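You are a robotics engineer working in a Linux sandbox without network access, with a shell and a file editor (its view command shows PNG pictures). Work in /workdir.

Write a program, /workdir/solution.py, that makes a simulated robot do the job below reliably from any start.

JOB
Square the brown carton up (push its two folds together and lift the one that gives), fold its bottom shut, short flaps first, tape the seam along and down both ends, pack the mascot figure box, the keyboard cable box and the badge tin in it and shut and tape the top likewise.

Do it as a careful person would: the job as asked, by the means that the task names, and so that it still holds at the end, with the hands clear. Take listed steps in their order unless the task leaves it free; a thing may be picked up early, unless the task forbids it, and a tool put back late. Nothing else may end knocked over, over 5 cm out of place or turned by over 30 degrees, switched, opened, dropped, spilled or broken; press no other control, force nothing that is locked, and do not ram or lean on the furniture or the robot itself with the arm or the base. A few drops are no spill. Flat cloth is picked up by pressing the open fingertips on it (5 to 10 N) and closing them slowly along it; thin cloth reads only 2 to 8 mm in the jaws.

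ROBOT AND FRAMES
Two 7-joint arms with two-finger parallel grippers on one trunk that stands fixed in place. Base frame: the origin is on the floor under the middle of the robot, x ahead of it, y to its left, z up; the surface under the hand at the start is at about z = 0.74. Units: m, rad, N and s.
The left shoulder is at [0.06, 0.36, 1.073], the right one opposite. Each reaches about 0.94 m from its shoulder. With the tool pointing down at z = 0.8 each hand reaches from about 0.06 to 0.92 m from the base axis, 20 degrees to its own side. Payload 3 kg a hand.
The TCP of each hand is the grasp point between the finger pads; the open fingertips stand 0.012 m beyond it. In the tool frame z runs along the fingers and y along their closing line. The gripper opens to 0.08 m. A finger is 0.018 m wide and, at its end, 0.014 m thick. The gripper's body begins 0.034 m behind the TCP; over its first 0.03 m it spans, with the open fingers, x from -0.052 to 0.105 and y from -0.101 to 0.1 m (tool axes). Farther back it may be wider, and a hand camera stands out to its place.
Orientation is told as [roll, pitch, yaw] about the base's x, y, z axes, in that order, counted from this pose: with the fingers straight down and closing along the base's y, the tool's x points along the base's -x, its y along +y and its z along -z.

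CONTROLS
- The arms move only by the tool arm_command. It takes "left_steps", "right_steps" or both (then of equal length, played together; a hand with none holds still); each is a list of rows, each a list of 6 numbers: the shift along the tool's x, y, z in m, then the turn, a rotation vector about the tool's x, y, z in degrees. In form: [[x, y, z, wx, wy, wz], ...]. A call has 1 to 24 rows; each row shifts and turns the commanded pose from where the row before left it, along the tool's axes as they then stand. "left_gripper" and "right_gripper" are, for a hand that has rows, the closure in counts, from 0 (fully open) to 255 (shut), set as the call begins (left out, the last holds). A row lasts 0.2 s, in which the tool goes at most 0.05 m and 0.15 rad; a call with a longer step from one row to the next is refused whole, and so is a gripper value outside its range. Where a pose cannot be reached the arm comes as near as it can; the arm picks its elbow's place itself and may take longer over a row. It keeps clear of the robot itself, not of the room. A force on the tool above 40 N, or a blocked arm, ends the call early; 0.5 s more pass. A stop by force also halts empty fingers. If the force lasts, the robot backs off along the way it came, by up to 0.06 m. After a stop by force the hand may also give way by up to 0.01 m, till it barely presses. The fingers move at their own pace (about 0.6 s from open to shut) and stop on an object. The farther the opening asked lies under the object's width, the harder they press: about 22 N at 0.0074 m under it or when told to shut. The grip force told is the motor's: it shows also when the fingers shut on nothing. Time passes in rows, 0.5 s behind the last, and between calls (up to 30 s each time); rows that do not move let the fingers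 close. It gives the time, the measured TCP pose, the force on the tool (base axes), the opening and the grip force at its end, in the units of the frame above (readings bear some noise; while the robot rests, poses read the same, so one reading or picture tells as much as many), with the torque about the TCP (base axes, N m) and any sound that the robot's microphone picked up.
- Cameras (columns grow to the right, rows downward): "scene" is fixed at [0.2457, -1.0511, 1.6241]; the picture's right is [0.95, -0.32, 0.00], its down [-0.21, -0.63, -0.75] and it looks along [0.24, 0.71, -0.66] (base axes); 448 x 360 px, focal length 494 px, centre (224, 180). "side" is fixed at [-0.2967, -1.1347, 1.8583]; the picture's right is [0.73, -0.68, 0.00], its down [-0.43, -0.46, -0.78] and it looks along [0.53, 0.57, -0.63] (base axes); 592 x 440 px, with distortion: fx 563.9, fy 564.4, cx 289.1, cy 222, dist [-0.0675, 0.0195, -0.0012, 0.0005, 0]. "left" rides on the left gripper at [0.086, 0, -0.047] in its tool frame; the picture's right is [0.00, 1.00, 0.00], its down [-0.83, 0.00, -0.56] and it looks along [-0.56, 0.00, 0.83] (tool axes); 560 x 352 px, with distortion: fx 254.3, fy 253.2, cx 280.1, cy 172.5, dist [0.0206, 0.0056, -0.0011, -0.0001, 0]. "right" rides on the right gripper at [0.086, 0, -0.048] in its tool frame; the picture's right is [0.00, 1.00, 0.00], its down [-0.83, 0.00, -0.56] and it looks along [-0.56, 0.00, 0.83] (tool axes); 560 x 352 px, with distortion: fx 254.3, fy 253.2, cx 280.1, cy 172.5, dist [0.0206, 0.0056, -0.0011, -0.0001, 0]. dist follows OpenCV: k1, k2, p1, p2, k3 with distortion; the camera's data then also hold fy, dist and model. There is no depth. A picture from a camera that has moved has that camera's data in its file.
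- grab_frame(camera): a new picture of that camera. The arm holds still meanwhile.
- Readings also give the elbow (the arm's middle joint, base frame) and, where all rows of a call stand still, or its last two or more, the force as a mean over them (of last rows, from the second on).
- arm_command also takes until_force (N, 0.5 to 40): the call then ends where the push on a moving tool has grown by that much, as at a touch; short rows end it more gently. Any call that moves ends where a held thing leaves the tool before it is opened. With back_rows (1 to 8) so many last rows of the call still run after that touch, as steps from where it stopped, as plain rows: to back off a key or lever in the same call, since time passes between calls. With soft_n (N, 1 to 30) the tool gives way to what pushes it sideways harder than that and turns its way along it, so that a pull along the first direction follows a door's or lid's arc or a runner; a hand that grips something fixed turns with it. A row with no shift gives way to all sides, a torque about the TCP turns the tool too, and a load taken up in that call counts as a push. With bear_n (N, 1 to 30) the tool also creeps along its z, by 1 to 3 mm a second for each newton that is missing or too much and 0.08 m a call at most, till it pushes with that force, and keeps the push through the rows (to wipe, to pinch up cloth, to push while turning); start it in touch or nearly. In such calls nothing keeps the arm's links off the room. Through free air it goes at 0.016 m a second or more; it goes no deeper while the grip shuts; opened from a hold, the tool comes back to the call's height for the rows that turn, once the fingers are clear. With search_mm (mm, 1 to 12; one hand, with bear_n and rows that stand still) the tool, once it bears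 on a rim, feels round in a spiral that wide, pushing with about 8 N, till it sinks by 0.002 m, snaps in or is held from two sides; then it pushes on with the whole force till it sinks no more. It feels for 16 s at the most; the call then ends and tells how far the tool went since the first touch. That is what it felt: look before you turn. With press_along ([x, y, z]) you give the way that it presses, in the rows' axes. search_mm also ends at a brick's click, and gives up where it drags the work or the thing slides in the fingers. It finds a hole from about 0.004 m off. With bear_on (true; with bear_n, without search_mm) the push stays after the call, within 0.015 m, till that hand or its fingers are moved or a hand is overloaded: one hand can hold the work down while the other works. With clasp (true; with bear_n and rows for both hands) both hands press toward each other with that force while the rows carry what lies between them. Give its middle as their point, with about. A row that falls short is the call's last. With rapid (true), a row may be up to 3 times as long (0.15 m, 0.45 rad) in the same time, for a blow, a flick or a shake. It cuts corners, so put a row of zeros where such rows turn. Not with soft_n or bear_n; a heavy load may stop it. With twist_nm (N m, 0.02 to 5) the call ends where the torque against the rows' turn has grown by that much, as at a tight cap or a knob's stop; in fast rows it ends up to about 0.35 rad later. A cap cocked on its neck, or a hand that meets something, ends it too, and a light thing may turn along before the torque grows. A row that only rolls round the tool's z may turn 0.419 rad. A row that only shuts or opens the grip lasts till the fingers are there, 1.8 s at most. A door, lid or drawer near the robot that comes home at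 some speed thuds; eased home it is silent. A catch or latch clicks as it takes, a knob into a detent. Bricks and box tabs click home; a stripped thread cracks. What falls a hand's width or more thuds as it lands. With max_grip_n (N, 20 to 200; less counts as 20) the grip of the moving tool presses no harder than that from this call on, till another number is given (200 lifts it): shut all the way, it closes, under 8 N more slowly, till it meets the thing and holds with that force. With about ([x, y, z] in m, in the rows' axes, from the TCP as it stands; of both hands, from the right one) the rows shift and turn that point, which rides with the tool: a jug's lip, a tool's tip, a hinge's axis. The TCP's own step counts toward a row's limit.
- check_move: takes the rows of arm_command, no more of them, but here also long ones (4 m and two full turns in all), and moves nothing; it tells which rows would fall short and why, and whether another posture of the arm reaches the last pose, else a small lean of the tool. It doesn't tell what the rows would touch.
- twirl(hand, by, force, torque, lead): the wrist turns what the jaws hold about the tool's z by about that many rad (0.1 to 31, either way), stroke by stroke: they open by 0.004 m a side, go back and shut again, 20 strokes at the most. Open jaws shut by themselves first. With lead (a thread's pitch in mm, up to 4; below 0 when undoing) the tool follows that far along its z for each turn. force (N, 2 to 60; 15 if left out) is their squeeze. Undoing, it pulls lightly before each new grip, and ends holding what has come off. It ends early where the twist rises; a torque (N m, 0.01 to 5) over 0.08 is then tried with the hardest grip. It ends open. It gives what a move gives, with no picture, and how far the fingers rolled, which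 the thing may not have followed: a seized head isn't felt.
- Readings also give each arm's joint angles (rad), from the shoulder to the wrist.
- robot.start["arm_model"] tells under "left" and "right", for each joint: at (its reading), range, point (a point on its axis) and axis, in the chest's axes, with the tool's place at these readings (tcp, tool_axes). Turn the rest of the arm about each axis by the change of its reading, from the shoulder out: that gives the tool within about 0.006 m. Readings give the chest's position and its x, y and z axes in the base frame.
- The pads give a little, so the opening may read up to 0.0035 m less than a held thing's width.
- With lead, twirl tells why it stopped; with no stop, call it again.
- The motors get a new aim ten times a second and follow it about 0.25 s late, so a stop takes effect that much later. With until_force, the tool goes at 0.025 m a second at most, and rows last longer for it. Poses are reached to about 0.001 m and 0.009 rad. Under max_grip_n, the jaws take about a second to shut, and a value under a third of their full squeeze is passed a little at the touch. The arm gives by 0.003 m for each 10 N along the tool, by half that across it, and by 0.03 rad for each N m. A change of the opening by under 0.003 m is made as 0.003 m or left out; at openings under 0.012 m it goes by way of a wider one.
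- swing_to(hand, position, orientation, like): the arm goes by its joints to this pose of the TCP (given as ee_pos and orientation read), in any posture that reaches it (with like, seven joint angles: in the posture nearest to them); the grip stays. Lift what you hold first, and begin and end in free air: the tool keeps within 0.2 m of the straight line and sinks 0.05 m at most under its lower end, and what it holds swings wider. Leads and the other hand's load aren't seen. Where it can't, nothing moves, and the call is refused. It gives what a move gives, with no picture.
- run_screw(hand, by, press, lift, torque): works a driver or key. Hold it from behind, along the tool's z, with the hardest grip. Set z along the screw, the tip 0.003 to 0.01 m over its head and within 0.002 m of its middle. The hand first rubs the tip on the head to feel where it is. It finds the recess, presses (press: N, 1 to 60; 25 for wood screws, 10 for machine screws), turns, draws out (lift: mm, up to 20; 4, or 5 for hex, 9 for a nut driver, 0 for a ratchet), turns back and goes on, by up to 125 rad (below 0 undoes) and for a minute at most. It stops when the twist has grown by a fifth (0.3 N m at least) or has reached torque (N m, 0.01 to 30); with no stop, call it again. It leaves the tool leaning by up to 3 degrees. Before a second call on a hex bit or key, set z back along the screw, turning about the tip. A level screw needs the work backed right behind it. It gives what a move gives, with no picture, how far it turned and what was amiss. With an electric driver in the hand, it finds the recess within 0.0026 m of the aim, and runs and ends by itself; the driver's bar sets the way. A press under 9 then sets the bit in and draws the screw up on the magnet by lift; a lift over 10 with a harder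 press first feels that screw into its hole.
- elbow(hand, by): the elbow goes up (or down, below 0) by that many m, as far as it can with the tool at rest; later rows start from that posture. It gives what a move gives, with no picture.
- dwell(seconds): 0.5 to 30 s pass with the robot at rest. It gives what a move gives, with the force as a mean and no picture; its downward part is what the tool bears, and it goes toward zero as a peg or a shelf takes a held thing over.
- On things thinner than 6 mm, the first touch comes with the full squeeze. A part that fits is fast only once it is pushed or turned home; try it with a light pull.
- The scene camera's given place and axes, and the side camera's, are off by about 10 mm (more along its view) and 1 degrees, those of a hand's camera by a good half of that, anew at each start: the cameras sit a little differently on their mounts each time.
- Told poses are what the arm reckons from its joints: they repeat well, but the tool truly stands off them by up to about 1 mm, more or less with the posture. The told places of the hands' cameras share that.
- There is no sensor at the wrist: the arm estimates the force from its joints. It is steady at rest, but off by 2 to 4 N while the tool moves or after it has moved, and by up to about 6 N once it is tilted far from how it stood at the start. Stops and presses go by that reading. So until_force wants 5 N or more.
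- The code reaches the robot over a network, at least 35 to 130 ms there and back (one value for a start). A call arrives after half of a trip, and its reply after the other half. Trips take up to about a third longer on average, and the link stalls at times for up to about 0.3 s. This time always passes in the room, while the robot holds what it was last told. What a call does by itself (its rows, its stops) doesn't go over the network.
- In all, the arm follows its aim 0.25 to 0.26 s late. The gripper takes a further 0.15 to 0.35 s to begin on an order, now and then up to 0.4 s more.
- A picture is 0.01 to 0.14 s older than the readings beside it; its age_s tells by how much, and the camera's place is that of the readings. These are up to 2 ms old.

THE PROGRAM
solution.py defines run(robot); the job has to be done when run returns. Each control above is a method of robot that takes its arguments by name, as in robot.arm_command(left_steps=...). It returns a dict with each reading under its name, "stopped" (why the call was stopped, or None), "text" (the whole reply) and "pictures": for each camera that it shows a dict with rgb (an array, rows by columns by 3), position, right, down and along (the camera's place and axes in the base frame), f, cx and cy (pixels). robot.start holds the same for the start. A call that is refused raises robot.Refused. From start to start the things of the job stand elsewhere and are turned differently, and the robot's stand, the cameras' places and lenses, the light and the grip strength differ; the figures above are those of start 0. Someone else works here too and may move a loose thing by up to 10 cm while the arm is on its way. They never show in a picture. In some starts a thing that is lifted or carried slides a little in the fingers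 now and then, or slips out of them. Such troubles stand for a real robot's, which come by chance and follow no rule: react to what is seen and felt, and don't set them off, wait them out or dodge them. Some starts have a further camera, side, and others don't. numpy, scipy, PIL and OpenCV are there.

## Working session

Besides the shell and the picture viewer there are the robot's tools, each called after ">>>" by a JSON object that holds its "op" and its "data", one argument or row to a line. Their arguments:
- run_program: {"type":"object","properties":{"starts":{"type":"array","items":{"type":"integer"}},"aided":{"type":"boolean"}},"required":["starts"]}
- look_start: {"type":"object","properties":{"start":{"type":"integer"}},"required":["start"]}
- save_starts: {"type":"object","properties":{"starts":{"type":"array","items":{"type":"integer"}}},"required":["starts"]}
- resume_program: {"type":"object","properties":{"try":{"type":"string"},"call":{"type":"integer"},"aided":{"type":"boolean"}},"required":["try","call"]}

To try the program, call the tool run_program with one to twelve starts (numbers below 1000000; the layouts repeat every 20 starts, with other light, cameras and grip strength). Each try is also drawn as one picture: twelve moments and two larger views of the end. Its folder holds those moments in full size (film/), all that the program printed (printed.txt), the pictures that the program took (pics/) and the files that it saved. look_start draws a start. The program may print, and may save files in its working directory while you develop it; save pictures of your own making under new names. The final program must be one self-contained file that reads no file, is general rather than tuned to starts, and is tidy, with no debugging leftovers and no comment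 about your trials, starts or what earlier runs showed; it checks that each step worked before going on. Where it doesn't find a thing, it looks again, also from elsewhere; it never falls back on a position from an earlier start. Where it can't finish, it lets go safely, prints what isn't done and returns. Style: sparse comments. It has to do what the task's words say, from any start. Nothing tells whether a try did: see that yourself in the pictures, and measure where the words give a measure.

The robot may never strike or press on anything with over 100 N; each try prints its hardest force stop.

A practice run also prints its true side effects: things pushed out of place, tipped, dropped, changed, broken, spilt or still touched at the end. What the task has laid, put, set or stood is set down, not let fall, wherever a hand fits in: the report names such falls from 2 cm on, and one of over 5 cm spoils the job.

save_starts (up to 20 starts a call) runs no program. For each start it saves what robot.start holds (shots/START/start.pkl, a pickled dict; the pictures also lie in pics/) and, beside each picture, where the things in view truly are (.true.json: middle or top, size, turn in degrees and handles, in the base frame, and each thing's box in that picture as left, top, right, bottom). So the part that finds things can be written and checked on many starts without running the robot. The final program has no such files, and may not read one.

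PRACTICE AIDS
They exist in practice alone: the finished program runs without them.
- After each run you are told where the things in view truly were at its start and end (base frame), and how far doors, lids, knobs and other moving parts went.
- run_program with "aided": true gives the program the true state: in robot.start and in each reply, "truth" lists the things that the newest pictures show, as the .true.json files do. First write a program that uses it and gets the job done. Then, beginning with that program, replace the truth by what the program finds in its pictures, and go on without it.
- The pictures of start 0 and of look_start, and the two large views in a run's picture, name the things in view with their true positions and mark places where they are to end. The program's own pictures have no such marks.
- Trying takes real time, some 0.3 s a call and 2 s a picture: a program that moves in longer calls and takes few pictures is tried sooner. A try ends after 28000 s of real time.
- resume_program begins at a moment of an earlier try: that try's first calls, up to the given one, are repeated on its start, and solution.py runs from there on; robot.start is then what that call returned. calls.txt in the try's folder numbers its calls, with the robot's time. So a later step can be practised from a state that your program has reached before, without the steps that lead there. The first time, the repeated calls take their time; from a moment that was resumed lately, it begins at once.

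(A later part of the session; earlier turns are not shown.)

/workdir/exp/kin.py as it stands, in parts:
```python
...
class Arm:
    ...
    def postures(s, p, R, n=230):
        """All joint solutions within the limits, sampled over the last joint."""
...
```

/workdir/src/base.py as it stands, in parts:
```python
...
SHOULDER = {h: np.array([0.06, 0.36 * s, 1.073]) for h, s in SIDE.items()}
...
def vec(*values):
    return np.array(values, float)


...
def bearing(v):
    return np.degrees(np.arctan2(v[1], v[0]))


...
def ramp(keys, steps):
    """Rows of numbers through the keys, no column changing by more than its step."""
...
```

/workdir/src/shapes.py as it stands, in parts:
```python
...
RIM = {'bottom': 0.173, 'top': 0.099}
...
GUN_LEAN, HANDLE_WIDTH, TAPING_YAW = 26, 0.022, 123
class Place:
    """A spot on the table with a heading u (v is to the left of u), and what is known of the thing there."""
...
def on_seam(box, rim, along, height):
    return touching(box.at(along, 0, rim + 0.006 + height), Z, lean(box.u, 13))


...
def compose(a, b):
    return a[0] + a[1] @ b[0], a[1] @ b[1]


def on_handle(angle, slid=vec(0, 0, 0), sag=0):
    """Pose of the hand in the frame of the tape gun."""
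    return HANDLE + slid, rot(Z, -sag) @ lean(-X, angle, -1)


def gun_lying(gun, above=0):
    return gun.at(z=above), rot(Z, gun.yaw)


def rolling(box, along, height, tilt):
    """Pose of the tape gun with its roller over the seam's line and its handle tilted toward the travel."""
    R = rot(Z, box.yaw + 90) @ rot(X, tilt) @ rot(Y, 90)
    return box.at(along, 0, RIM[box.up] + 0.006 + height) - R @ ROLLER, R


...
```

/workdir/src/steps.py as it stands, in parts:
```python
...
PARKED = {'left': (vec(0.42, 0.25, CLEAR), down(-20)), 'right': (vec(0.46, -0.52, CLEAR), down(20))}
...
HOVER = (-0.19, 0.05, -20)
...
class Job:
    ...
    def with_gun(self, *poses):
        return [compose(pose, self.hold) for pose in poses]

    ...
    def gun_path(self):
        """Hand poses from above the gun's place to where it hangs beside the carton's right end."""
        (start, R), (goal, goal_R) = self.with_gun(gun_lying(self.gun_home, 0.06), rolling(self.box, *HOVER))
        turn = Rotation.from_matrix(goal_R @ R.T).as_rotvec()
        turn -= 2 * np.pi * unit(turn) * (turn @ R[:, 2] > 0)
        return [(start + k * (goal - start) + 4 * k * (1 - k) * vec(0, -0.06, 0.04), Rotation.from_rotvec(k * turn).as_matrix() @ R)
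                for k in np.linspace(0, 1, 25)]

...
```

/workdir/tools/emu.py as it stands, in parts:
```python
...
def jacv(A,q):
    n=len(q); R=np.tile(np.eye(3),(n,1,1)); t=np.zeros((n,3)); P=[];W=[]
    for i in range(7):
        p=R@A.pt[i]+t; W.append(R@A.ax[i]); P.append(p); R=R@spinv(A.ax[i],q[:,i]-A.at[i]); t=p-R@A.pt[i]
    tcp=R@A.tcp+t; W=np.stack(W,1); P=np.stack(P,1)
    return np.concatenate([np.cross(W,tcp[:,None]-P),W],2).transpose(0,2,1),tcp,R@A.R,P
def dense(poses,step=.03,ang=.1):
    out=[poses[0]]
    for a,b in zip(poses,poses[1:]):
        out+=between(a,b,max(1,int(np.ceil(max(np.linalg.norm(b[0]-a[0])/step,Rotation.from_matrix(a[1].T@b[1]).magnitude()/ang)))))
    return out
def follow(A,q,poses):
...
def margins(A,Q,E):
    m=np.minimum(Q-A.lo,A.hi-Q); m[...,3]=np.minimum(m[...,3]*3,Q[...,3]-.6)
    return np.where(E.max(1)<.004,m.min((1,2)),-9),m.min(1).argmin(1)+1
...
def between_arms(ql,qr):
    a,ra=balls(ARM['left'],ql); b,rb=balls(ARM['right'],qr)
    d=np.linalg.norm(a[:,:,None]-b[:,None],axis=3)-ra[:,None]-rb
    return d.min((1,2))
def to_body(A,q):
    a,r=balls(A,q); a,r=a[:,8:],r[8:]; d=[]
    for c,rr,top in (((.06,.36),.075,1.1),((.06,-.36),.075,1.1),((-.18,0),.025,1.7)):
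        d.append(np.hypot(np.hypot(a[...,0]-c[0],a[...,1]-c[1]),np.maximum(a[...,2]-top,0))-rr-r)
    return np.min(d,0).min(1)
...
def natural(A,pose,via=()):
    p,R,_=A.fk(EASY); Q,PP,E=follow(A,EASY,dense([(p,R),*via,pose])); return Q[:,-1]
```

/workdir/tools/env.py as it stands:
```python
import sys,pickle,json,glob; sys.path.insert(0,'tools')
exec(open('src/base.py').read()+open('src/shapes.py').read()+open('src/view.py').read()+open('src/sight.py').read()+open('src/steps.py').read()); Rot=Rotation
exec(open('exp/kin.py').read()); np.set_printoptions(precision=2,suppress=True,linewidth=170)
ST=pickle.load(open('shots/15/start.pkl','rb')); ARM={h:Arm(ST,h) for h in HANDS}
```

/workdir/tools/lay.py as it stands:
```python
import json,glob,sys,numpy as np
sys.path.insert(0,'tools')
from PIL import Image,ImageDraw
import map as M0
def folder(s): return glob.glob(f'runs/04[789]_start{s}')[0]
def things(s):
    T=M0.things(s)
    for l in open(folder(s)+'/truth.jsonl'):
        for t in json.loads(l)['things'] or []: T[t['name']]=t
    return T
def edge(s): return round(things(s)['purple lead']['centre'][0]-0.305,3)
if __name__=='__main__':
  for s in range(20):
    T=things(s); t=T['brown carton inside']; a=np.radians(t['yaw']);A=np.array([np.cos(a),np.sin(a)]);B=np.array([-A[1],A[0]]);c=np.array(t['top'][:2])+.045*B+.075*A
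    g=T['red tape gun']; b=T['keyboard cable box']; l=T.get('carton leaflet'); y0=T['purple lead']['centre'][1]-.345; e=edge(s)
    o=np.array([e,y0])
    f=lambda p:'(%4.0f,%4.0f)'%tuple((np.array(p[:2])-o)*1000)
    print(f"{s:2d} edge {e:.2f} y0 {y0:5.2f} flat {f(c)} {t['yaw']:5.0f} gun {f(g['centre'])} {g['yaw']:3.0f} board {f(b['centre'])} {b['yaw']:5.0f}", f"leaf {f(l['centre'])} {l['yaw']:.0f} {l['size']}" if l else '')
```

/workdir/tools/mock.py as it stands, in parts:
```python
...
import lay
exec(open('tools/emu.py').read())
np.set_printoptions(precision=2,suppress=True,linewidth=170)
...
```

```bash
cd /workdir && cat > tools/gunq.py <<'P'
exec(open('tools/emu.py').read())
import lay
A=ARM['right']; hold=on_handle(GUN_LEAN)
def seq(gun,box):
    J=Job.__new__(Job); J.hold=hold; J.gun_home=gun; J.box=box
    keys=[HOVER,(-.137,-.048,-48),(-.114,-.048,-48),(-.114,-.006,-48),(-.114,.001,-42),(-.111,.0045,-30),(-.106,.0045,-22),(-.09,.0035,-18),(.03,.0035,-18),(.01,.06,-20),HOVER]
    a=dense(J.with_gun(gun_lying(gun,.16),gun_lying(gun,0),gun_lying(gun,.06)))
    b=dense(J.gun_path()+J.with_gun(*[rolling(box,*k) for k in ramp(keys,(.05,.05,5))]))
    return a,b
if __name__=='__main__':
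  for s in map(int,sys.argv[1:]):
    t=lay.things(s)['red tape gun']; gun=Place(*t['centre'][:2],t['yaw']); e=lay.edge(s)
    box=Place(np.clip(e+.14,.46,.54),gun.y+.325,123,up='top')
    a,b=seq(gun,box); q=A.postures(*a[0],n=700); q=q[(q[:,5]>0)&(q[:,4]>0)&(np.abs(q[:,2])<1.6)&(np.abs(q[:,0])<1.7)]
    q=q[np.argsort(q[:,2])]; q=q[[np.abs(q[:,2]-v).argmin() for v in (-1.2,-.9,-.6,-.3,0,.3,.6)]]
    Q,PP,E=follow(A,q,a+b); m,j=margins(A,Q,E); n=len(a)
    print(s,np.round(t['centre'][:2],2),t['yaw'])
    for i in range(len(q)): print('  ',q[i].round(1),f'pick q6min {Q[i,:n,5].min():.2f} pass q6min {Q[i,n:,5].min():.2f} margin {m[i]:.2f} q{j[i]} body {to_body(A,Q[i]).min():.2f} elbow y {PP[i,:,3,1].max():.2f}')
P
python3 tools/gunq.py 3 11 10 2 15 6 16
```

```text
3 [ 0.56 -0.46] 6.0
   [ 1.  -0.2 -1.3  2.7  0.1  0.1 -3.6] pick q6min -0.39 pass q6min -0.86 margin -1.46 q7 body 0.14 elbow y -0.44
   [ 0.3 -0.1 -0.5  2.7  0.8  0.1  2.1] pick q6min 0.13 pass q6min 0.16 margin 0.01 q7 body 0.15 elbow y -0.33
   [ 0.3 -0.1 -0.5  2.7  0.8  0.1  2.1] pick q6min 0.13 pass q6min 0.16 margin 0.01 q7 body 0.15 elbow y -0.33
   [ 0.1 -0.1 -0.3  2.7  0.8  0.1  2. ] pick q6min 0.13 pass q6min 0.12 margin 0.04 q7 body 0.15 elbow y -0.36
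   [-0.2 -0.1 -0.   2.7  0.9  0.2  2. ] pick q6min 0.08 pass q6min 0.06 margin 0.07 q7 body 0.15 elbow y -0.35
   [-0.5 -0.1  0.3  2.7  0.9  0.2  2. ] pick q6min -0.04 pass q6min -0.04 margin 0.10 q7 body 0.15 elbow y -0.33
   [-0.8 -0.1  0.6  2.6  1.   0.2  2. ] pick q6min -0.07 pass q6min -0.07 margin 0.12 q7 body 0.15 elbow y -0.33
11 [ 0.57 -0.41] 11.0
   [ 1.1 -0.2 -1.3  2.7  0.1  0.1 -3.6] pick q6min -0.39 pass q6min -0.80 margin -1.45 q7 body 0.14 elbow y -0.42
   [ 1.1 -0.2 -1.3  2.7  0.1  0.1 -3.6] pick q6min -0.39 pass q6min -0.80 margin -1.45 q7 body 0.14 elbow y -0.42
   [ 0.3 -0.1 -0.4  2.7  0.8  0.1  2.1] pick q6min 0.12 pass q6min 0.11 margin 0.00 q7 body 0.15 elbow y -0.32
   [ 0.3 -0.1 -0.3  2.7  0.8  0.1  2.1] pick q6min 0.12 pass q6min 0.10 margin 0.01 q7 body 0.15 elbow y -0.33
   [-0.  -0.1 -0.   2.7  0.9  0.1  2. ] pick q6min 0.07 pass q6min 0.05 margin 0.04 q7 body 0.16 elbow y -0.33
   [-0.4 -0.1  0.3  2.6  0.9  0.2  2. ] pick q6min -0.05 pass q6min -0.05 margin 0.08 q7 body 0.16 elbow y -0.33
   [-0.7 -0.1  0.6  2.6  1.   0.2  2. ] pick q6min -0.09 pass q6min -0.07 margin 0.10 q7 body 0.16 elbow y -0.33
10 [ 0.56 -0.38] 10.0
   [ 0.9 -0.2 -1.1  2.8  0.   0.  -3.5] pick q6min -0.44 pass q6min -0.86 margin -1.65 q7 body 0.13 elbow y -0.40
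   [ 0.8 -0.1 -0.9  2.8  0.2  0.  -3.6] pick q6min -0.44 pass q6min -0.86 margin -1.65 q7 body 0.13 elbow y -0.40
   [ 0.8 -0.1 -0.9  2.8  0.2  0.  -3.6] pick q6min -0.44 pass q6min -0.86 margin -1.65 q7 body 0.13 elbow y -0.40
   [ 0.8 -0.1 -0.9  2.8  0.2  0.  -3.6] pick q6min -0.44 pass q6min -0.86 margin -1.65 q7 body 0.13 elbow y -0.40
   [-0.7 -0.1  0.7  2.7  1.   0.1  2.1] pick q6min -0.10 pass q6min -0.04 margin 0.01 q7 body 0.15 elbow y -0.32
   [-0.7 -0.1  0.7  2.7  1.   0.1  2.1] pick q6min -0.10 pass q6min -0.04 margin 0.01 q7 body 0.15 elbow y -0.32
   [-0.7 -0.1  0.7  2.7  1.   0.1  2.1] pick q6min -0.10 pass q6min -0.04 margin 0.01 q7 body 0.15 elbow y -0.32
2 [ 0.43 -0.41] 17.0
   [-0.1 -0.4 -0.1  3.   0.9  0.2  1.9] pick q6min 0.09 pass q6min 0.12 margin 0.02 q4 body 0.05 elbow y -0.35
   [-0.1 -0.4 -0.1  3.   0.9  0.2  1.9] pick q6min 0.09 pass q6min 0.12 margin 0.02 q4 body 0.05 elbow y -0.35
   [-0.1 -0.4 -0.1  3.   0.9  0.2  1.9] pick q6min 0.09 pass q6min 0.12 margin 0.02 q4 body 0.05 elbow y -0.35
   [-0.1 -0.4 -0.1  3.   0.9  0.2  1.9] pick q6min 0.09 pass q6min 0.12 margin 0.02 q4 body 0.05 elbow y -0.35
   [-0.1 -0.4 -0.   3.   0.9  0.2  1.8] pick q6min 0.11 pass q6min 0.13 margin 0.03 q4 body 0.05 elbow y -0.34
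   [-0.4 -0.4  0.3  3.   1.1  0.3  1.7] pick q6min 0.18 pass q6min 0.16 margin 0.12 q4 body 0.06 elbow y -0.29
   [-0.7 -0.5  0.6  3.   1.3  0.5  1.6] pick q6min 0.14 pass q6min 0.16 margin 0.18 q4 body 0.07 elbow y -0.18
15 [ 0.43 -0.49] -1.0
   [-0.2 -0.4 -0.1  3.   0.8  0.1  2.1] pick q6min 0.03 pass q6min 0.13 margin 0.06 q7 body 0.06 elbow y -0.35
   [-0.2 -0.4 -0.1  3.   0.8  0.1  2.1] pick q6min 0.03 pass q6min 0.13 margin 0.06 q7 body 0.06 elbow y -0.35
   [-0.2 -0.4 -0.1  3.   0.8  0.1  2.1] pick q6min 0.03 pass q6min 0.13 margin 0.06 q7 body 0.06 elbow y -0.35
   [-0.2 -0.4 -0.1  3.   0.8  0.1  2.1] pick q6min 0.03 pass q6min 0.13 margin 0.06 q7 body 0.06 elbow y -0.35
   [-0.3 -0.4  0.   3.   0.9  0.1  2. ] pick q6min 0.07 pass q6min 0.13 margin 0.12 q4 body 0.06 elbow y -0.34
   [-0.6 -0.4  0.3  3.   1.1  0.2  1.8] pick q6min 0.12 pass q6min 0.13 margin 0.19 q4 body 0.07 elbow y -0.29
   [-0.8 -0.4  0.6  3.   1.3  0.4  1.7] pick q6min 0.10 pass q6min 0.10 margin 0.23 q5 body 0.07 elbow y -0.22
6 [ 0.61 -0.52] 9.0
   [ 0.9  0.3 -1.2  2.4  1.2  0.5  1.7] pick q6min 0.52 pass q6min 0.26 margin 0.40 q7 body 0.18 elbow y -0.28
   [ 0.6  0.2 -0.9  2.4  1.   0.4  1.8] pick q6min 0.38 pass q6min 0.34 margin 0.30 q7 body 0.17 elbow y -0.33
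   [ 0.3  0.1 -0.6  2.4  1.   0.3  1.8] pick q6min 0.33 pass q6min 0.25 margin 0.25 q7 body 0.17 elbow y -0.36
   [-0.   0.1 -0.3  2.4  0.9  0.3  1.9] pick q6min 0.22 pass q6min 0.17 margin 0.20 q7 body 0.17 elbow y -0.36
   [-0.3  0.1  0.   2.4  0.8  0.3  1.9] pick q6min 0.07 pass q6min 0.06 margin 0.15 q7 body 0.17 elbow y -0.34
   [-0.6  0.1  0.3  2.4  0.7  0.3  2. ] pick q6min -0.15 pass q6min -0.10 margin 0.10 q7 body 0.17 elbow y -0.31
   [-0.9  0.1  0.6  2.4  0.6  0.2  2. ] pick q6min -0.18 pass q6min -0.46 margin 0.05 q7 body 0.14 elbow y -0.42
16 [ 0.48 -0.36] 15.0
   [ 0.4 -0.3 -0.6  3.   0.   0.  -3.6] pick q6min -0.58 pass q6min -0.95 margin -2.31 q7 body 0.07 elbow y -0.33
   [ 0.4 -0.3 -0.6  3.   0.   0.  -3.6] pick q6min -0.58 pass q6min -0.95 margin -2.31 q7 body 0.07 elbow y -0.33
   [ 0.4 -0.3 -0.6  3.   0.   0.  -3.6] pick q6min -0.58 pass q6min -0.95 margin -2.31 q7 body 0.07 elbow y -0.33
   [ 0.4 -0.3 -0.5  3.   0.1  0.  -3.6] pick q6min -0.58 pass q6min -0.95 margin -2.31 q7 body 0.07 elbow y -0.33
   [ 0.1 -0.3 -0.   2.9  0.9  0.1  2. ] pick q6min 0.06 pass q6min 0.06 margin 0.08 q7 body 0.09 elbow y -0.32
   [-0.2 -0.3  0.3  2.9  1.1  0.2  1.9] pick q6min 0.07 pass q6min 0.05 margin 0.16 q5 body 0.09 elbow y -0.31
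   [-0.5 -0.3  0.6  2.9  1.2  0.2  1.8] pick q6min 0.05 pass q6min 0.04 margin 0.18 q5 body 0.10 elbow y -0.29
```

```bash
cd /workdir && cat > tools/gunq2.py <<'P'
import sys; args=sys.argv[1:]; sys.argv=sys.argv[:1]
exec(open('tools/gunq.py').read())
def walk(q,pose,sg,n=70):
    out=[q[0]]; last=None
    for i in range(n):
        J,_,_,P=jacv(A,q); N=np.linalg.svd(J[0])[2][-1]
        N=N*np.sign(N@last if last is not None else sg*N[2]); last=N
        q=follow(A,q+.06*N,[pose])[0][:,0]; out.append(q[0])
    return np.array(out)
_f=follow
def follow0(A,q,poses):
    lo,hi=A.lo.copy(),A.hi.copy(); A.lo=lo-9;A.hi=hi+9; r=_f(A,q,poses); A.lo,A.hi=lo,hi; return r
for s in map(int,args):
    t=lay.things(s)['red tape gun']; gun=Place(*t['centre'][:2],t['yaw']); e=lay.edge(s)
    box=Place(np.clip(e+.14,.46,.54),gun.y+.325,123,up='top')
    a,b=seq(gun,box); pose=compose(gun_lying(gun,.04),hold)
    q=follow(A,vec(-.4,.5,.2,2.3,2.3,.1,.6),[pose,pose])[0][:,-1]
    follow=follow0; W=np.vstack([walk(q,pose,-1)[::-1],walk(q,pose,1)])[::7]; follow=_f
    P=jacv(A,W)[3]; Q,PP,E=follow(A,W,dense([pose,compose(gun_lying(gun),hold),b[0]])+b); m,j=margins(A,Q,E)
    print(s)
    for i in range(len(W)): print('  ',W[i].round(1),f'elbow y{P[i,3,1]:.2f} z{P[i,3,2]:.3f} q6min {Q[i,:,5].min():.2f} margin {m[i]:.2f} q{j[i]}')
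P
python3 tools/gunq2.py 11 15 6
```

```text
11
   [ 1.5  1.8 -1.4  2.6  2.3  1.6  1.9] elbow y-0.07 z0.972 q6min 1.17 margin -0.01 q2
   [ 1.4  1.5 -1.4  2.6  2.2  1.3  1.7] elbow y-0.06 z1.063 q6min 1.17 margin 0.26 q2
   [ 1.3  1.3 -1.3  2.5  2.1  1.1  1.6] elbow y-0.08 z1.152 q6min 1.10 margin 0.28 q5
   [ 1.2  1.  -1.2  2.5  2.   0.9  1.5] elbow y-0.12 z1.230 q6min 0.85 margin 0.28 q5
   [ 1.1  0.7 -1.1  2.5  1.9  0.6  1.4] elbow y-0.18 z1.288 q6min 0.58 margin 0.33 q5
   [ 0.9  0.5 -0.9  2.5  1.9  0.5  1.3] elbow y-0.25 z1.321 q6min 0.33 margin 0.46 q5
   [ 0.6  0.4 -0.6  2.4  1.9  0.3  1.2] elbow y-0.29 z1.336 q6min 0.19 margin 0.41 q5
   [ 0.3  0.4 -0.4  2.4  1.9  0.2  1.1] elbow y-0.33 z1.342 q6min 0.12 margin 0.42 q5
   [ 0.1  0.3 -0.1  2.4  1.9  0.1  1. ] elbow y-0.36 z1.343 q6min 0.07 margin 0.43 q5
   [-0.2  0.4  0.2  2.4  2.   0.   0.9] elbow y-0.39 z1.342 q6min 0.02 margin 0.41 q5
   [-0.5  0.4  0.4  2.3  2.1 -0.   0.7] elbow y-0.42 z1.337 q6min -0.08 margin 0.40 q5
   [-0.6  0.4  0.5  2.3  2.3 -0.1  0.5] elbow y-0.44 z1.331 q6min -0.14 margin 0.39 q5
   [-0.7  0.5  0.5  2.2  2.6 -0.1  0.2] elbow y-0.45 z1.325 q6min -0.16 margin 0.29 q5
   [-0.7  0.5  0.5  2.2  2.8 -0.1 -0.1] elbow y-0.46 z1.321 q6min -0.16 margin 0.13 q5
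   [-0.7  0.5  0.5  2.2  3.1 -0.1 -0.5] elbow y-0.47 z1.318 q6min -0.16 margin -0.14 q5
   [-0.7  0.5  0.5  2.2  3.4 -0.1 -0.8] elbow y-0.48 z1.317 q6min -0.17 margin -0.41 q5
   [-0.8  0.5  0.4  2.2  3.6 -0.1 -1.1] elbow y-0.49 z1.316 q6min -0.17 margin -0.68 q5
   [-0.8  0.5  0.5  2.3  3.9 -0.1 -1.4] elbow y-0.50 z1.316 q6min -0.17 margin -0.94 q5
   [-1.   0.5  0.5  2.3  4.1 -0.  -1.7] elbow y-0.51 z1.313 q6min -0.17 margin -1.19 q5
   [-1.2  0.6  0.7  2.4  4.3  0.1 -2. ] elbow y-0.54 z1.305 q6min -0.16 margin -1.39 q5
   [-1.4  0.7  0.9  2.4  4.4  0.2 -2.1] elbow y-0.59 z1.283 q6min -0.14 margin -1.50 q5
15
   [ 1.6  1.7 -1.2  2.9  2.4  1.6  1.8] elbow y-0.05 z0.990 q6min 1.25 margin 0.08 q2
   [ 1.5  1.5 -1.3  2.9  2.3  1.4  1.6] elbow y-0.05 z1.081 q6min 1.25 margin 0.28 q2
   [ 1.4  1.2 -1.3  2.9  2.2  1.1  1.5] elbow y-0.08 z1.173 q6min 1.13 margin 0.28 q2
   [ 1.3  0.9 -1.4  2.8  2.1  0.9  1.3] elbow y-0.13 z1.256 q6min 0.87 margin 0.28 q2
   [ 1.2  0.6 -1.3  2.8  2.1  0.7  1.2] elbow y-0.21 z1.319 q6min 0.59 margin 0.33 q4
   [ 1.   0.4 -1.2  2.8  2.1  0.5  1. ] elbow y-0.28 z1.356 q6min 0.30 margin 0.42 q4
   [ 0.8  0.2 -1.   2.7  2.2  0.3  0.8] elbow y-0.33 z1.369 q6min 0.10 margin 0.19 q5
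   [ 0.5  0.2 -0.7  2.7  2.2  0.3  0.7] elbow y-0.36 z1.373 q6min 0.12 margin 0.24 q5
   [ 0.2  0.2 -0.5  2.7  2.3  0.2  0.7] elbow y-0.38 z1.374 q6min 0.13 margin 0.29 q5
   [-0.1  0.1 -0.2  2.7  2.3  0.2  0.6] elbow y-0.39 z1.374 q6min 0.13 margin 0.34 q5
   [-0.4  0.1  0.1  2.7  2.3  0.2  0.5] elbow y-0.40 z1.374 q6min 0.13 margin 0.35 q5
   [-0.7  0.2  0.3  2.7  2.4  0.1  0.4] elbow y-0.42 z1.373 q6min 0.11 margin 0.28 q5
   [-1.   0.2  0.6  2.6  2.5  0.1  0.3] elbow y-0.44 z1.370 q6min 0.09 margin 0.20 q5
   [-1.2  0.2  0.8  2.6  2.7  0.1  0. ] elbow y-0.46 z1.366 q6min 0.06 margin 0.16 q5
   [-1.3  0.3  0.8  2.6  2.9  0.  -0.3] elbow y-0.49 z1.360 q6min 0.04 margin 0.07 q5
   [-1.4  0.3  0.9  2.6  3.1  0.  -0.6] elbow y-0.51 z1.353 q6min 0.01 margin -0.16 q5
   [-1.6  0.4  0.9  2.6  3.3  0.  -0.9] elbow y-0.52 z1.347 q6min -0.02 margin -0.40 q5
   [-1.7  0.4  0.9  2.6  3.6  0.  -1.2] elbow y-0.54 z1.340 q6min -0.03 margin -0.63 q5
   [-1.8  0.5  1.   2.6  3.8  0.1 -1.6] elbow y-0.56 z1.329 q6min -0.03 margin -0.86 q5
   [-2.   0.6  1.1  2.7  4.   0.2 -1.9] elbow y-0.58 z1.311 q6min -0.02 margin -1.06 q5
   [-2.1  0.8  1.2  2.7  4.1  0.3 -2.1] elbow y-0.61 z1.276 q6min -0.00 margin -1.21 q5
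6
   [ 1.1  2.  -1.5  2.4  2.4  1.7  1.8] elbow y-0.14 z0.941 q6min 1.28 margin -0.14 q2
   [ 1.1  1.7 -1.4  2.4  2.2  1.5  1.7] elbow y-0.13 z1.025 q6min 1.27 margin 0.15 q2
   [ 1.   1.4 -1.4  2.3  2.1  1.3  1.5] elbow y-0.14 z1.110 q6min 1.24 margin 0.28 q2
   [ 0.9  1.1 -1.3  2.3  1.9  1.   1.4] elbow y-0.17 z1.188 q6min 1.02 margin 0.28 q2
   [ 0.8  0.9 -1.1  2.3  1.8  0.8  1.4] elbow y-0.22 z1.250 q6min 0.76 margin 0.50 q5
   [ 0.6  0.7 -0.9  2.3  1.7  0.6  1.3] elbow y-0.28 z1.290 q6min 0.50 margin 0.71 q5
   [ 0.4  0.5 -0.6  2.3  1.6  0.4  1.3] elbow y-0.33 z1.311 q6min 0.33 margin 0.72 q7
   [ 0.1  0.5 -0.4  2.3  1.6  0.3  1.3] elbow y-0.37 z1.321 q6min 0.23 margin 0.71 q7
   [-0.2  0.4 -0.1  2.3  1.5  0.2  1.3] elbow y-0.40 z1.325 q6min 0.15 margin 0.68 q7
   [-0.5  0.4  0.2  2.3  1.4  0.1  1.3] elbow y-0.44 z1.324 q6min 0.05 margin 0.62 q7
   [-0.7  0.5  0.5  2.3  1.2  0.   1.4] elbow y-0.47 z1.320 q6min -0.13 margin 0.44 q6
   [-0.9  0.5  0.6  2.3  1.  -0.1  1.6] elbow y-0.49 z1.317 q6min -0.46 margin 0.12 q6
   [-0.9  0.5  0.6  2.4  0.7 -0.1  1.9] elbow y-0.50 z1.314 q6min -0.46 margin 0.12 q6
   [-1.   0.5  0.6  2.4  0.4 -0.1  2.1] elbow y-0.51 z1.313 q6min -0.46 margin 0.03 q7
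   [-1.   0.5  0.6  2.4  0.  -0.1  2.4] elbow y-0.52 z1.311 q6min -0.46 margin -0.24 q7
   [-1.   0.5  0.5  2.4 -0.3 -0.1  2.7] elbow y-0.53 z1.308 q6min -0.46 margin -0.51 q7
   [-1.   0.6  0.5  2.4 -0.6 -0.1  2.9] elbow y-0.53 z1.305 q6min -0.46 margin -0.78 q7
   [-1.1  0.6  0.5  2.4 -0.9 -0.1  3.2] elbow y-0.55 z1.298 q6min -0.46 margin -1.04 q7
   [-1.2  0.6  0.6  2.3 -1.2  0.   3.4] elbow y-0.57 z1.288 q6min -0.46 margin -1.30 q7
   [-1.4  0.7  0.8  2.3 -1.4  0.1  3.6] elbow y-0.60 z1.266 q6min -0.46 margin -1.63 q7
   [-1.6  0.9  1.   2.3 -1.6  0.3  3.6] elbow y-0.64 z1.227 q6min -0.46 margin -1.55 q7
```

```bash
cd /workdir && cat > tools/gunq3.py <<'P'
import sys; args=sys.argv[1:]; sys.argv=sys.argv[:1]
exec(open('tools/gunq.py').read())
P0=follow(A,vec(-.4,-.4,0,2.4,0,1.1,-.7),[PARKED['right']]*2)[0][:,-1]
L=ARM['left']
for like in eval(args[0]):
  print(like); R=[]
  for s in range(20):
    t=lay.things(s)['red tape gun']; gun=Place(*t['centre'][:2],t['yaw']); e=lay.edge(s)
    box=Place(np.clip(e+.14,.46,.54),gun.y+.325,123,up='top')
    a,b=seq(gun,box); q=A.postures(*a[0],n=700); lk=vec(*like); lk[0]+=np.radians(bearing(a[0][0]-SHOULDER['right']))
    q=q[np.linalg.norm(q-lk,axis=1).argmin()][None]
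    S=P0+np.linspace(0,1,14)[:,None]*(q-P0); tcp=jacv(A,S)[1]; dev=np.linalg.norm(tcp-np.linspace(tcp[0],tcp[-1],14),axis=1).max(); sink=min(tcp[0,2],tcp[-1,2])-tcp[:,2].min()
    Q,PP,E=follow(A,q,a+b+b[:len(b)//3][::-1]*0); m,j=margins(A,Q,E); n=len(a)
    ql=natural(L,on_seam(box,RIM['top'],.05,0)); g=between_arms(ql.repeat(Q.shape[1],0),Q[0]).min()
    R.append((Q[0,:,5].min(),m[0],to_body(A,Q[0]).min(),g,-dev,-sink))
    if len(args)>1: print(s,q[0].round(1),Q[0,n].round(1),Q[0,-12].round(1),np.round(R[-1],2),j)
  print('q6,margin,body,arms,dev,sink',np.min(R,0).round(2),np.argmin(R,0))
P
python3 tools/gunq3.py "[(1.5,.6,-1.5,2.7,1.5,.7,1.6),(1.5,.4,-1.4,2.7,1.3,.5,1.7),(-1.2,-.5,1.2,2.8,1.5,.6,1.6),(0,.2,0,2.2,1.8,.2,1.1)]"; python3 tools/gunq3.py "[(1.5,.5,-1.4,2.7,1.4,.6,1.7)]" v
```

```text
(1.5, 0.6, -1.5, 2.7, 1.5, 0.7, 1.6)
q6,margin,body,arms,dev,sink [ 0.4   0.23  0.07  0.   -0.25 -0.15] [ 2  4  4 15  4  4]
(1.5, 0.4, -1.4, 2.7, 1.3, 0.5, 1.7)
q6,margin,body,arms,dev,sink [ 0.16  0.23  0.07  0.02 -0.21 -0.12] [7 4 4 9 2 4]
(-1.2, -0.5, 1.2, 2.8, 1.5, 0.6, 1.6)
q6,margin,body,arms,dev,sink [ 0.12 -9.    0.07  0.02 -0.11 -0.  ] [12  7  4 12  6  0]
(0, 0.2, 0, 2.2, 1.8, 0.2, 1.1)
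q6,margin,body,arms,dev,sink [-0.1   0.01  0.06  0.02 -0.07 -0.  ] [10 10  4  7 16  0]
(1.5, 0.5, -1.4, 2.7, 1.4, 0.6, 1.7)
0 [ 1.3  0.5 -1.7  2.6  1.4  0.7  1.5] [ 0.8  0.6 -1.1  2.5  1.7  0.6  1.2] [ 2.   0.7 -2.   2.8  2.2  1.2 -1.8] [ 0.57  0.58  0.12  0.02 -0.12 -0.06] [7]
1 [ 1.3  0.5 -1.4  2.4  1.4  0.6  1.7] [ 1.   0.7 -1.   2.4  1.8  0.6  1.5] [ 2.   1.  -1.7  2.6  2.4  1.1 -1.5] [ 0.52  0.34  0.18  0.02 -0.1  -0.05] [7]
2 [ 2.   0.8 -2.1  3.   1.5  0.8  1.5] [ 1.4  0.3 -1.5  2.8  2.   0.4  0.9] [ 2.3  1.  -1.8  2.8  2.5  1.1 -1.5] [ 0.4   0.24  0.07  0.02 -0.21 -0.12] [4]
3 [ 1.5  0.5 -1.7  2.6  1.5  0.6  1.7] [ 1.   0.6 -1.1  2.5  1.8  0.6  1.4] [ 2.   1.1 -1.8  2.8  2.4  1.3 -1.5] [ 0.53  0.39  0.13  0.02 -0.13 -0.07] [7]
4 [ 1.8  1.  -1.9  3.   1.6  1.   1.6] [ 1.5  0.9 -1.5  2.9  2.   0.9  1.3] [ 2.1  1.4 -1.7  2.9  2.6  1.4 -1.3] [ 0.9   0.23  0.07  0.02 -0.25 -0.15] [4]
5 [ 1.7  0.6 -2.   2.8  1.5  0.7  1.6] [ 1.1  0.4 -1.3  2.7  1.9  0.5  1.1] [ 2.1  1.1 -1.9  2.9  2.4  1.3 -1.6] [ 0.48  0.42  0.1   0.02 -0.18 -0.1 ] [4]
6 [ 1.   0.5 -1.4  2.4  1.4  0.7  1.6] [ 0.7  0.7 -1.   2.3  1.7  0.7  1.4] [ 1.8  0.7 -1.8  2.6  2.2  1.2 -1.8] [ 0.6   0.46  0.16  0.02 -0.1  -0.04] [7]
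7 [ 1.2  0.4 -1.7  2.5  1.3  0.7  1.3] [ 0.7  0.5 -1.1  2.5  1.6  0.7  1.1] [ 0.9 -0.5 -0.9  2.7  2.   0.4 -2.3] [ 0.15  0.73  0.13  0.02 -0.11 -0.05] [7]
8 [ 1.6  0.6 -1.8  2.7  1.5  0.6  1.7] [ 1.   0.6 -1.2  2.6  1.9  0.5  1.3] [ 2.1  1.2 -1.8  2.9  2.4  1.5 -1.5] [ 0.49  0.35  0.09  0.02 -0.16 -0.09] [4]
9 [ 1.3  0.5 -1.7  2.6  1.5  0.7  1.6] [ 0.9  0.6 -1.2  2.5  1.8  0.6  1.3] [ 2.   1.  -1.9  2.9  2.3  1.4 -1.6] [ 0.6   0.36  0.09  0.02 -0.14 -0.08] [4]
10 [ 1.7  0.6 -1.7  2.6  1.5  0.6  1.8] [ 1.3  0.7 -1.2  2.5  1.9  0.6  1.5] [ 2.2  1.4 -1.6  2.7  2.6  1.2 -1.2] [ 0.54  0.27  0.16  0.02 -0.15 -0.09] [5]
11 [ 1.6  0.5 -1.6  2.6  1.5  0.6  1.7] [ 1.1  0.6 -1.1  2.5  1.9  0.6  1.4] [ 1.9  1.1 -1.6  2.6  2.5  1.2 -1.4] [ 0.52  0.36  0.17  0.02 -0.13 -0.07] [5]
12 [ 1.5  0.7 -2.   2.8  1.5  0.9  1.4] [ 1.   0.4 -1.4  2.8  1.8  0.6  1. ] [ 2.1  0.9 -2.   2.9  2.2  1.3 -1.7] [ 0.59  0.4   0.09  0.02 -0.19 -0.11] [4]
13 [ 1.6  0.5 -1.7  2.6  1.5  0.6  1.7] [ 1.1  0.6 -1.2  2.5  1.9  0.6  1.4] [ 2.1  1.2 -1.7  2.7  2.5  1.3 -1.4] [ 0.51  0.35  0.14  0.02 -0.14 -0.08] [5]
14 [ 1.2  0.5 -1.4  2.4  1.4  0.6  1.7] [ 0.9  0.7 -1.   2.3  1.8  0.6  1.5] [ 1.8  1.  -1.7  2.6  2.4  1.3 -1.6] [ 0.55  0.34  0.16  0.02 -0.1  -0.04] [7]
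15 [ 1.7  0.9 -1.9  2.9  1.6  0.9  1.6] [ 1.3  0.7 -1.5  2.9  2.   0.8  1.3] [ 2.   1.4 -1.7  2.9  2.5  1.6 -1.3] [ 0.77  0.28  0.08  0.   -0.23 -0.14] [2]
16 [ 2.   0.8 -1.9  2.8  1.6  0.8  1.7] [ 1.6  0.7 -1.4  2.8  2.   0.6  1.3] [ 2.3  1.4 -1.6  2.7  2.6  1.1 -1.2] [ 0.64  0.26  0.11  0.02 -0.21 -0.12] [5]
17 [ 1.4  0.5 -1.6  2.6  1.4  0.6  1.7] [ 0.9  0.6 -1.1  2.5  1.8  0.6  1.4] [ 1.9  1.1 -1.8  2.8  2.4  1.4 -1.5] [ 0.51  0.36  0.12  0.02 -0.13 -0.06] [7]
18 [ 1.7  0.7 -1.8  2.7  1.6  0.7  1.7] [ 1.3  0.7 -1.3  2.6  2.   0.6  1.4] [ 2.1  1.4 -1.7  2.7  2.6  1.3 -1.2] [ 0.63  0.27  0.14  0.02 -0.18 -0.11] [5]
19 [ 1.5  0.6 -1.8  2.6  1.5  0.7  1.6] [ 1.1  0.6 -1.2  2.6  1.9  0.6  1.3] [ 2.1  1.1 -1.8  2.8  2.4  1.3 -1.5] [ 0.57  0.42  0.13  0.02 -0.15 -0.08] [5]
q6,margin,body,arms,dev,sink [ 0.15  0.23  0.07  0.   -0.25 -0.15] [ 7  4  4 15  4  4]
```

```bash
cd /workdir && cat > tools/gunq4.py <<'P'
import sys; args=sys.argv[1:]; sys.argv=sys.argv[:1]
exec(open('tools/gunq.py').read())
P0=follow(A,vec(-.4,-.4,0,2.4,0,1.1,-.7),[PARKED['right']]*2)[0][:,-1]
L=ARM['left']
for ln,h,like in eval(args[0]):
  R=[]
  for s in range(20):
    t=lay.things(s)['red tape gun']; gun=Place(*t['centre'][:2],t['yaw']); e=lay.edge(s)
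    box=Place(np.clip(e+.14,.46,.54),gun.y+.325,123,up='top')
    a,b=seq(gun,box); a=dense([compose(gun_lying(gun,h),on_handle(ln))]+[compose(gun_lying(gun,z),hold) for z in (.04,0,.06)])
    q=A.postures(*a[0],n=900); lk=vec(*like); lk[0]+=np.radians(bearing(a[0][0]-SHOULDER['right']))
    q=q[[np.linalg.norm(q-lk-d*vec(1,0,-1,0,0,0,0),axis=1).argmin() for d in (0,-.3,.3)]]
    S=P0+np.linspace(0,1,14)[:,None]*(q[:1]-P0); tcp=jacv(A,S)[1]; dev=np.linalg.norm(tcp-np.linspace(tcp[0],tcp[-1],14),axis=1).max(); sink=min(tcp[0,2],tcp[-1,2])-tcp[:,2].min()
    Q,PP,E=follow(A,q,a+b); m,j=margins(A,Q,E); n=len(a)
    R.append((Q[:,:,5].min(),m.min(),to_body(A,Q[0]).min(),-dev,-sink))
    if len(args)>1: print(s,q[0].round(1),Q[0,n].round(1),Q[0,-12].round(1),np.round(R[-1],2),j)
  print(ln,h,like,'q6,margin,body,dev,sink',np.min(R,0).round(2),np.argmin(R,0))
P
python3 tools/gunq4.py "[(40,.15,(.4,.2,-.4,2.5,2,.3,1)),(40,.15,(.7,.3,-.7,2.5,2,.4,1.1)),(46,.14,(.5,.3,-.5,2.5,2.1,.4,1))]"; python3 tools/gunq4.py "[(42,.14,(.6,.3,-.6,2.5,2,.4,1.1))]" v
```

```text
40 0.15 (0.4, 0.2, -0.4, 2.5, 2, 0.3, 1) q6,margin,body,dev,sink [-0.12  0.1   0.08 -0.11 -0.  ] [11 16  2 16  0]
40 0.15 (0.7, 0.3, -0.7, 2.5, 2, 0.4, 1.1) q6,margin,body,dev,sink [-0.03  0.08  0.08 -0.11 -0.  ] [13 16  2 16  0]
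46 0.14 (0.5, 0.3, -0.5, 2.5, 2.1, 0.4, 1) q6,margin,body,dev,sink [-0.1   0.1   0.07 -0.1  -0.  ] [10 16  4 10  0]
0 [ 0.6  0.  -1.   2.6  1.8  0.4  0.9] [ 0.6  0.4 -0.9  2.5  1.7  0.5  1.2] [ 1.  -0.4 -0.9  2.6  2.1  0.4 -2.3] [ 0.14  0.69  0.15 -0.08 -0.  ] [5 6 5]
1 [ 0.5  0.2 -0.6  2.4  2.   0.3  1. ] [ 0.5  0.4 -0.5  2.3  1.6  0.3  1.4] [ 1.1 -0.  -0.7  2.4  2.4  0.5 -2.3] [ 0.01  0.37  0.19 -0.08 -0.  ] [5 5 5]
2 [ 0.2 -0.4 -0.4  2.9  2.   0.2  0.7] [ 0.3  0.  -0.4  2.8  2.   0.2  0.7] [ 0.3 -0.2  0.1  2.7  2.5  0.5 -2.3] [ 0.1   0.26  0.09 -0.09 -0.  ] [5 5 5]
3 [ 0.3  0.  -0.5  2.5  2.1  0.2  0.8] [ 0.3  0.3 -0.4  2.5  1.8  0.2  1.2] [ 0.7 -0.2 -0.4  2.6  2.3  0.5 -2.3] [ 0.11  0.43  0.15 -0.09 -0.  ] [5 5 5]
4 [ 0.1 -0.3 -0.4  2.9  2.2  0.2  0.6] [ 0.1  0.  -0.3  2.8  2.2  0.2  0.7] [ 0.2 -0.3  0.1  2.7  2.4  0.6 -2.2] [ 0.11  0.33  0.08 -0.09 -0.  ] [5 4 5]
5 [ 0.1 -0.2 -0.5  2.8  2.1  0.2  0.6] [ 0.2  0.1 -0.4  2.7  2.   0.2  0.9] [ 0.4 -0.3 -0.2  2.7  2.2  0.5 -2.2] [ 0.14  0.41  0.12 -0.09 -0.  ] [5 5 5]
6 [ 0.3  0.2 -0.6  2.4  1.8  0.4  1. ] [ 0.3  0.5 -0.6  2.3  1.5  0.4  1.4] [ 0.7 -0.1 -0.6  2.5  2.   0.6 -2.1] [ 0.19  0.7   0.17 -0.07 -0.  ] [7 7 7]
7 [ 0.9  0.1 -1.4  2.6  1.6  0.6  0.9] [ 0.7  0.6 -1.1  2.5  1.7  0.7  1.1] [ 0.9 -0.5 -0.9  2.7  2.   0.4 -2.3] [ 0.15  0.73  0.13 -0.07 -0.  ] [6 6 6]
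8 [ 0.2 -0.1 -0.5  2.6  2.2  0.2  0.7] [ 0.2  0.2 -0.4  2.5  1.9  0.2  1.1] [ 0.6 -0.3 -0.4  2.7  2.2  0.5 -2.3] [ 0.11  0.35  0.12 -0.1  -0.  ] [5 5 5]
9 [ 0.3 -0.  -0.7  2.6  2.   0.3  0.8] [ 0.3  0.3 -0.6  2.5  1.7  0.3  1.2] [ 0.6 -0.4 -0.5  2.8  2.1  0.5 -2.2] [ 0.14  0.64  0.12 -0.08 -0.  ] [5 5 5]
10 [ 0.6  0.  -0.6  2.5  2.4  0.2  0.6] [ 0.6  0.3 -0.5  2.5  1.9  0.2  1.2] [ 1.2 -0.2 -0.8  2.5  2.6  0.4 -2.5] [ 0.04  0.14  0.17 -0.11 -0.  ] [5 5 5]
11 [ 0.5  0.  -0.6  2.5  2.1  0.2  0.8] [ 0.5  0.3 -0.5  2.5  1.8  0.2  1.2] [ 1.1 -0.  -0.7  2.4  2.4  0.5 -2.3] [ 0.09  0.4   0.18 -0.09 -0.  ] [5 5 5]
12 [ 0.  -0.3 -0.5  2.8  1.7  0.3  0.8] [ 0.1  0.1 -0.5  2.7  1.8  0.3  0.9] [ 0.3 -0.3 -0.2  2.8  2.1  0.6 -2.2] [ 0.21  0.56  0.11 -0.07 -0.  ] [4 4 4]
13 [ 0.5 -0.  -0.6  2.6  2.2  0.2  0.7] [ 0.5  0.3 -0.5  2.5  1.9  0.2  1.2] [ 1.  -0.2 -0.6  2.6  2.4  0.4 -2.4] [ 0.11  0.3   0.16 -0.1  -0.  ] [5 5 5]
14 [ 0.4  0.2 -0.6  2.4  2.   0.3  1. ] [ 0.4  0.4 -0.5  2.3  1.6  0.3  1.4] [ 0.9 -0.1 -0.7  2.5  2.2  0.5 -2.2] [ 0.13  0.56  0.18 -0.08 -0.  ] [5 5 5]
15 [-0.  -0.3 -0.4  2.9  2.3  0.2  0.5] [ 0.   0.1 -0.3  2.7  2.2  0.2  0.7] [ 0.2 -0.3  0.1  2.8  2.2  0.6 -2.2] [ 0.13  0.28  0.09 -0.1  -0.  ] [5 5 5]
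16 [ 0.4 -0.2 -0.4  2.7  2.4  0.2  0.5] [ 0.4  0.1 -0.3  2.6  2.2  0.1  0.8] [ 0.3 -0.2  0.2  2.6  2.7  0.4 -2.4] [ 0.06  0.09  0.11 -0.11 -0.  ] [5 5 5]
17 [ 0.3  0.  -0.5  2.5  2.2  0.2  0.8] [ 0.3  0.3 -0.4  2.4  1.8  0.2  1.2] [ 0.7 -0.3 -0.5  2.7  2.2  0.5 -2.3] [ 0.11  0.44  0.15 -0.09 -0.  ] [5 5 5]
18 [ 0.4 -0.1 -0.5  2.6  2.4  0.2  0.6] [ 0.4  0.2 -0.4  2.5  2.   0.1  1.1] [ 0.9 -0.2 -0.4  2.5  2.5  0.4 -2.4] [ 0.06  0.14  0.15 -0.11 -0.  ] [5 5 5]
19 [ 0.3 -0.  -0.5  2.6  2.   0.3  0.8] [ 0.3  0.3 -0.5  2.5  1.8  0.2  1.1] [ 0.7 -0.2 -0.4  2.6  2.3  0.5 -2.3] [ 0.13  0.43  0.15 -0.09 -0.  ] [5 5 5]
42 0.14 (0.6, 0.3, -0.6, 2.5, 2, 0.4, 1.1) q6,margin,body,dev,sink [ 0.01  0.09  0.08 -0.11 -0.  ] [ 1 16  4 16  0]
```

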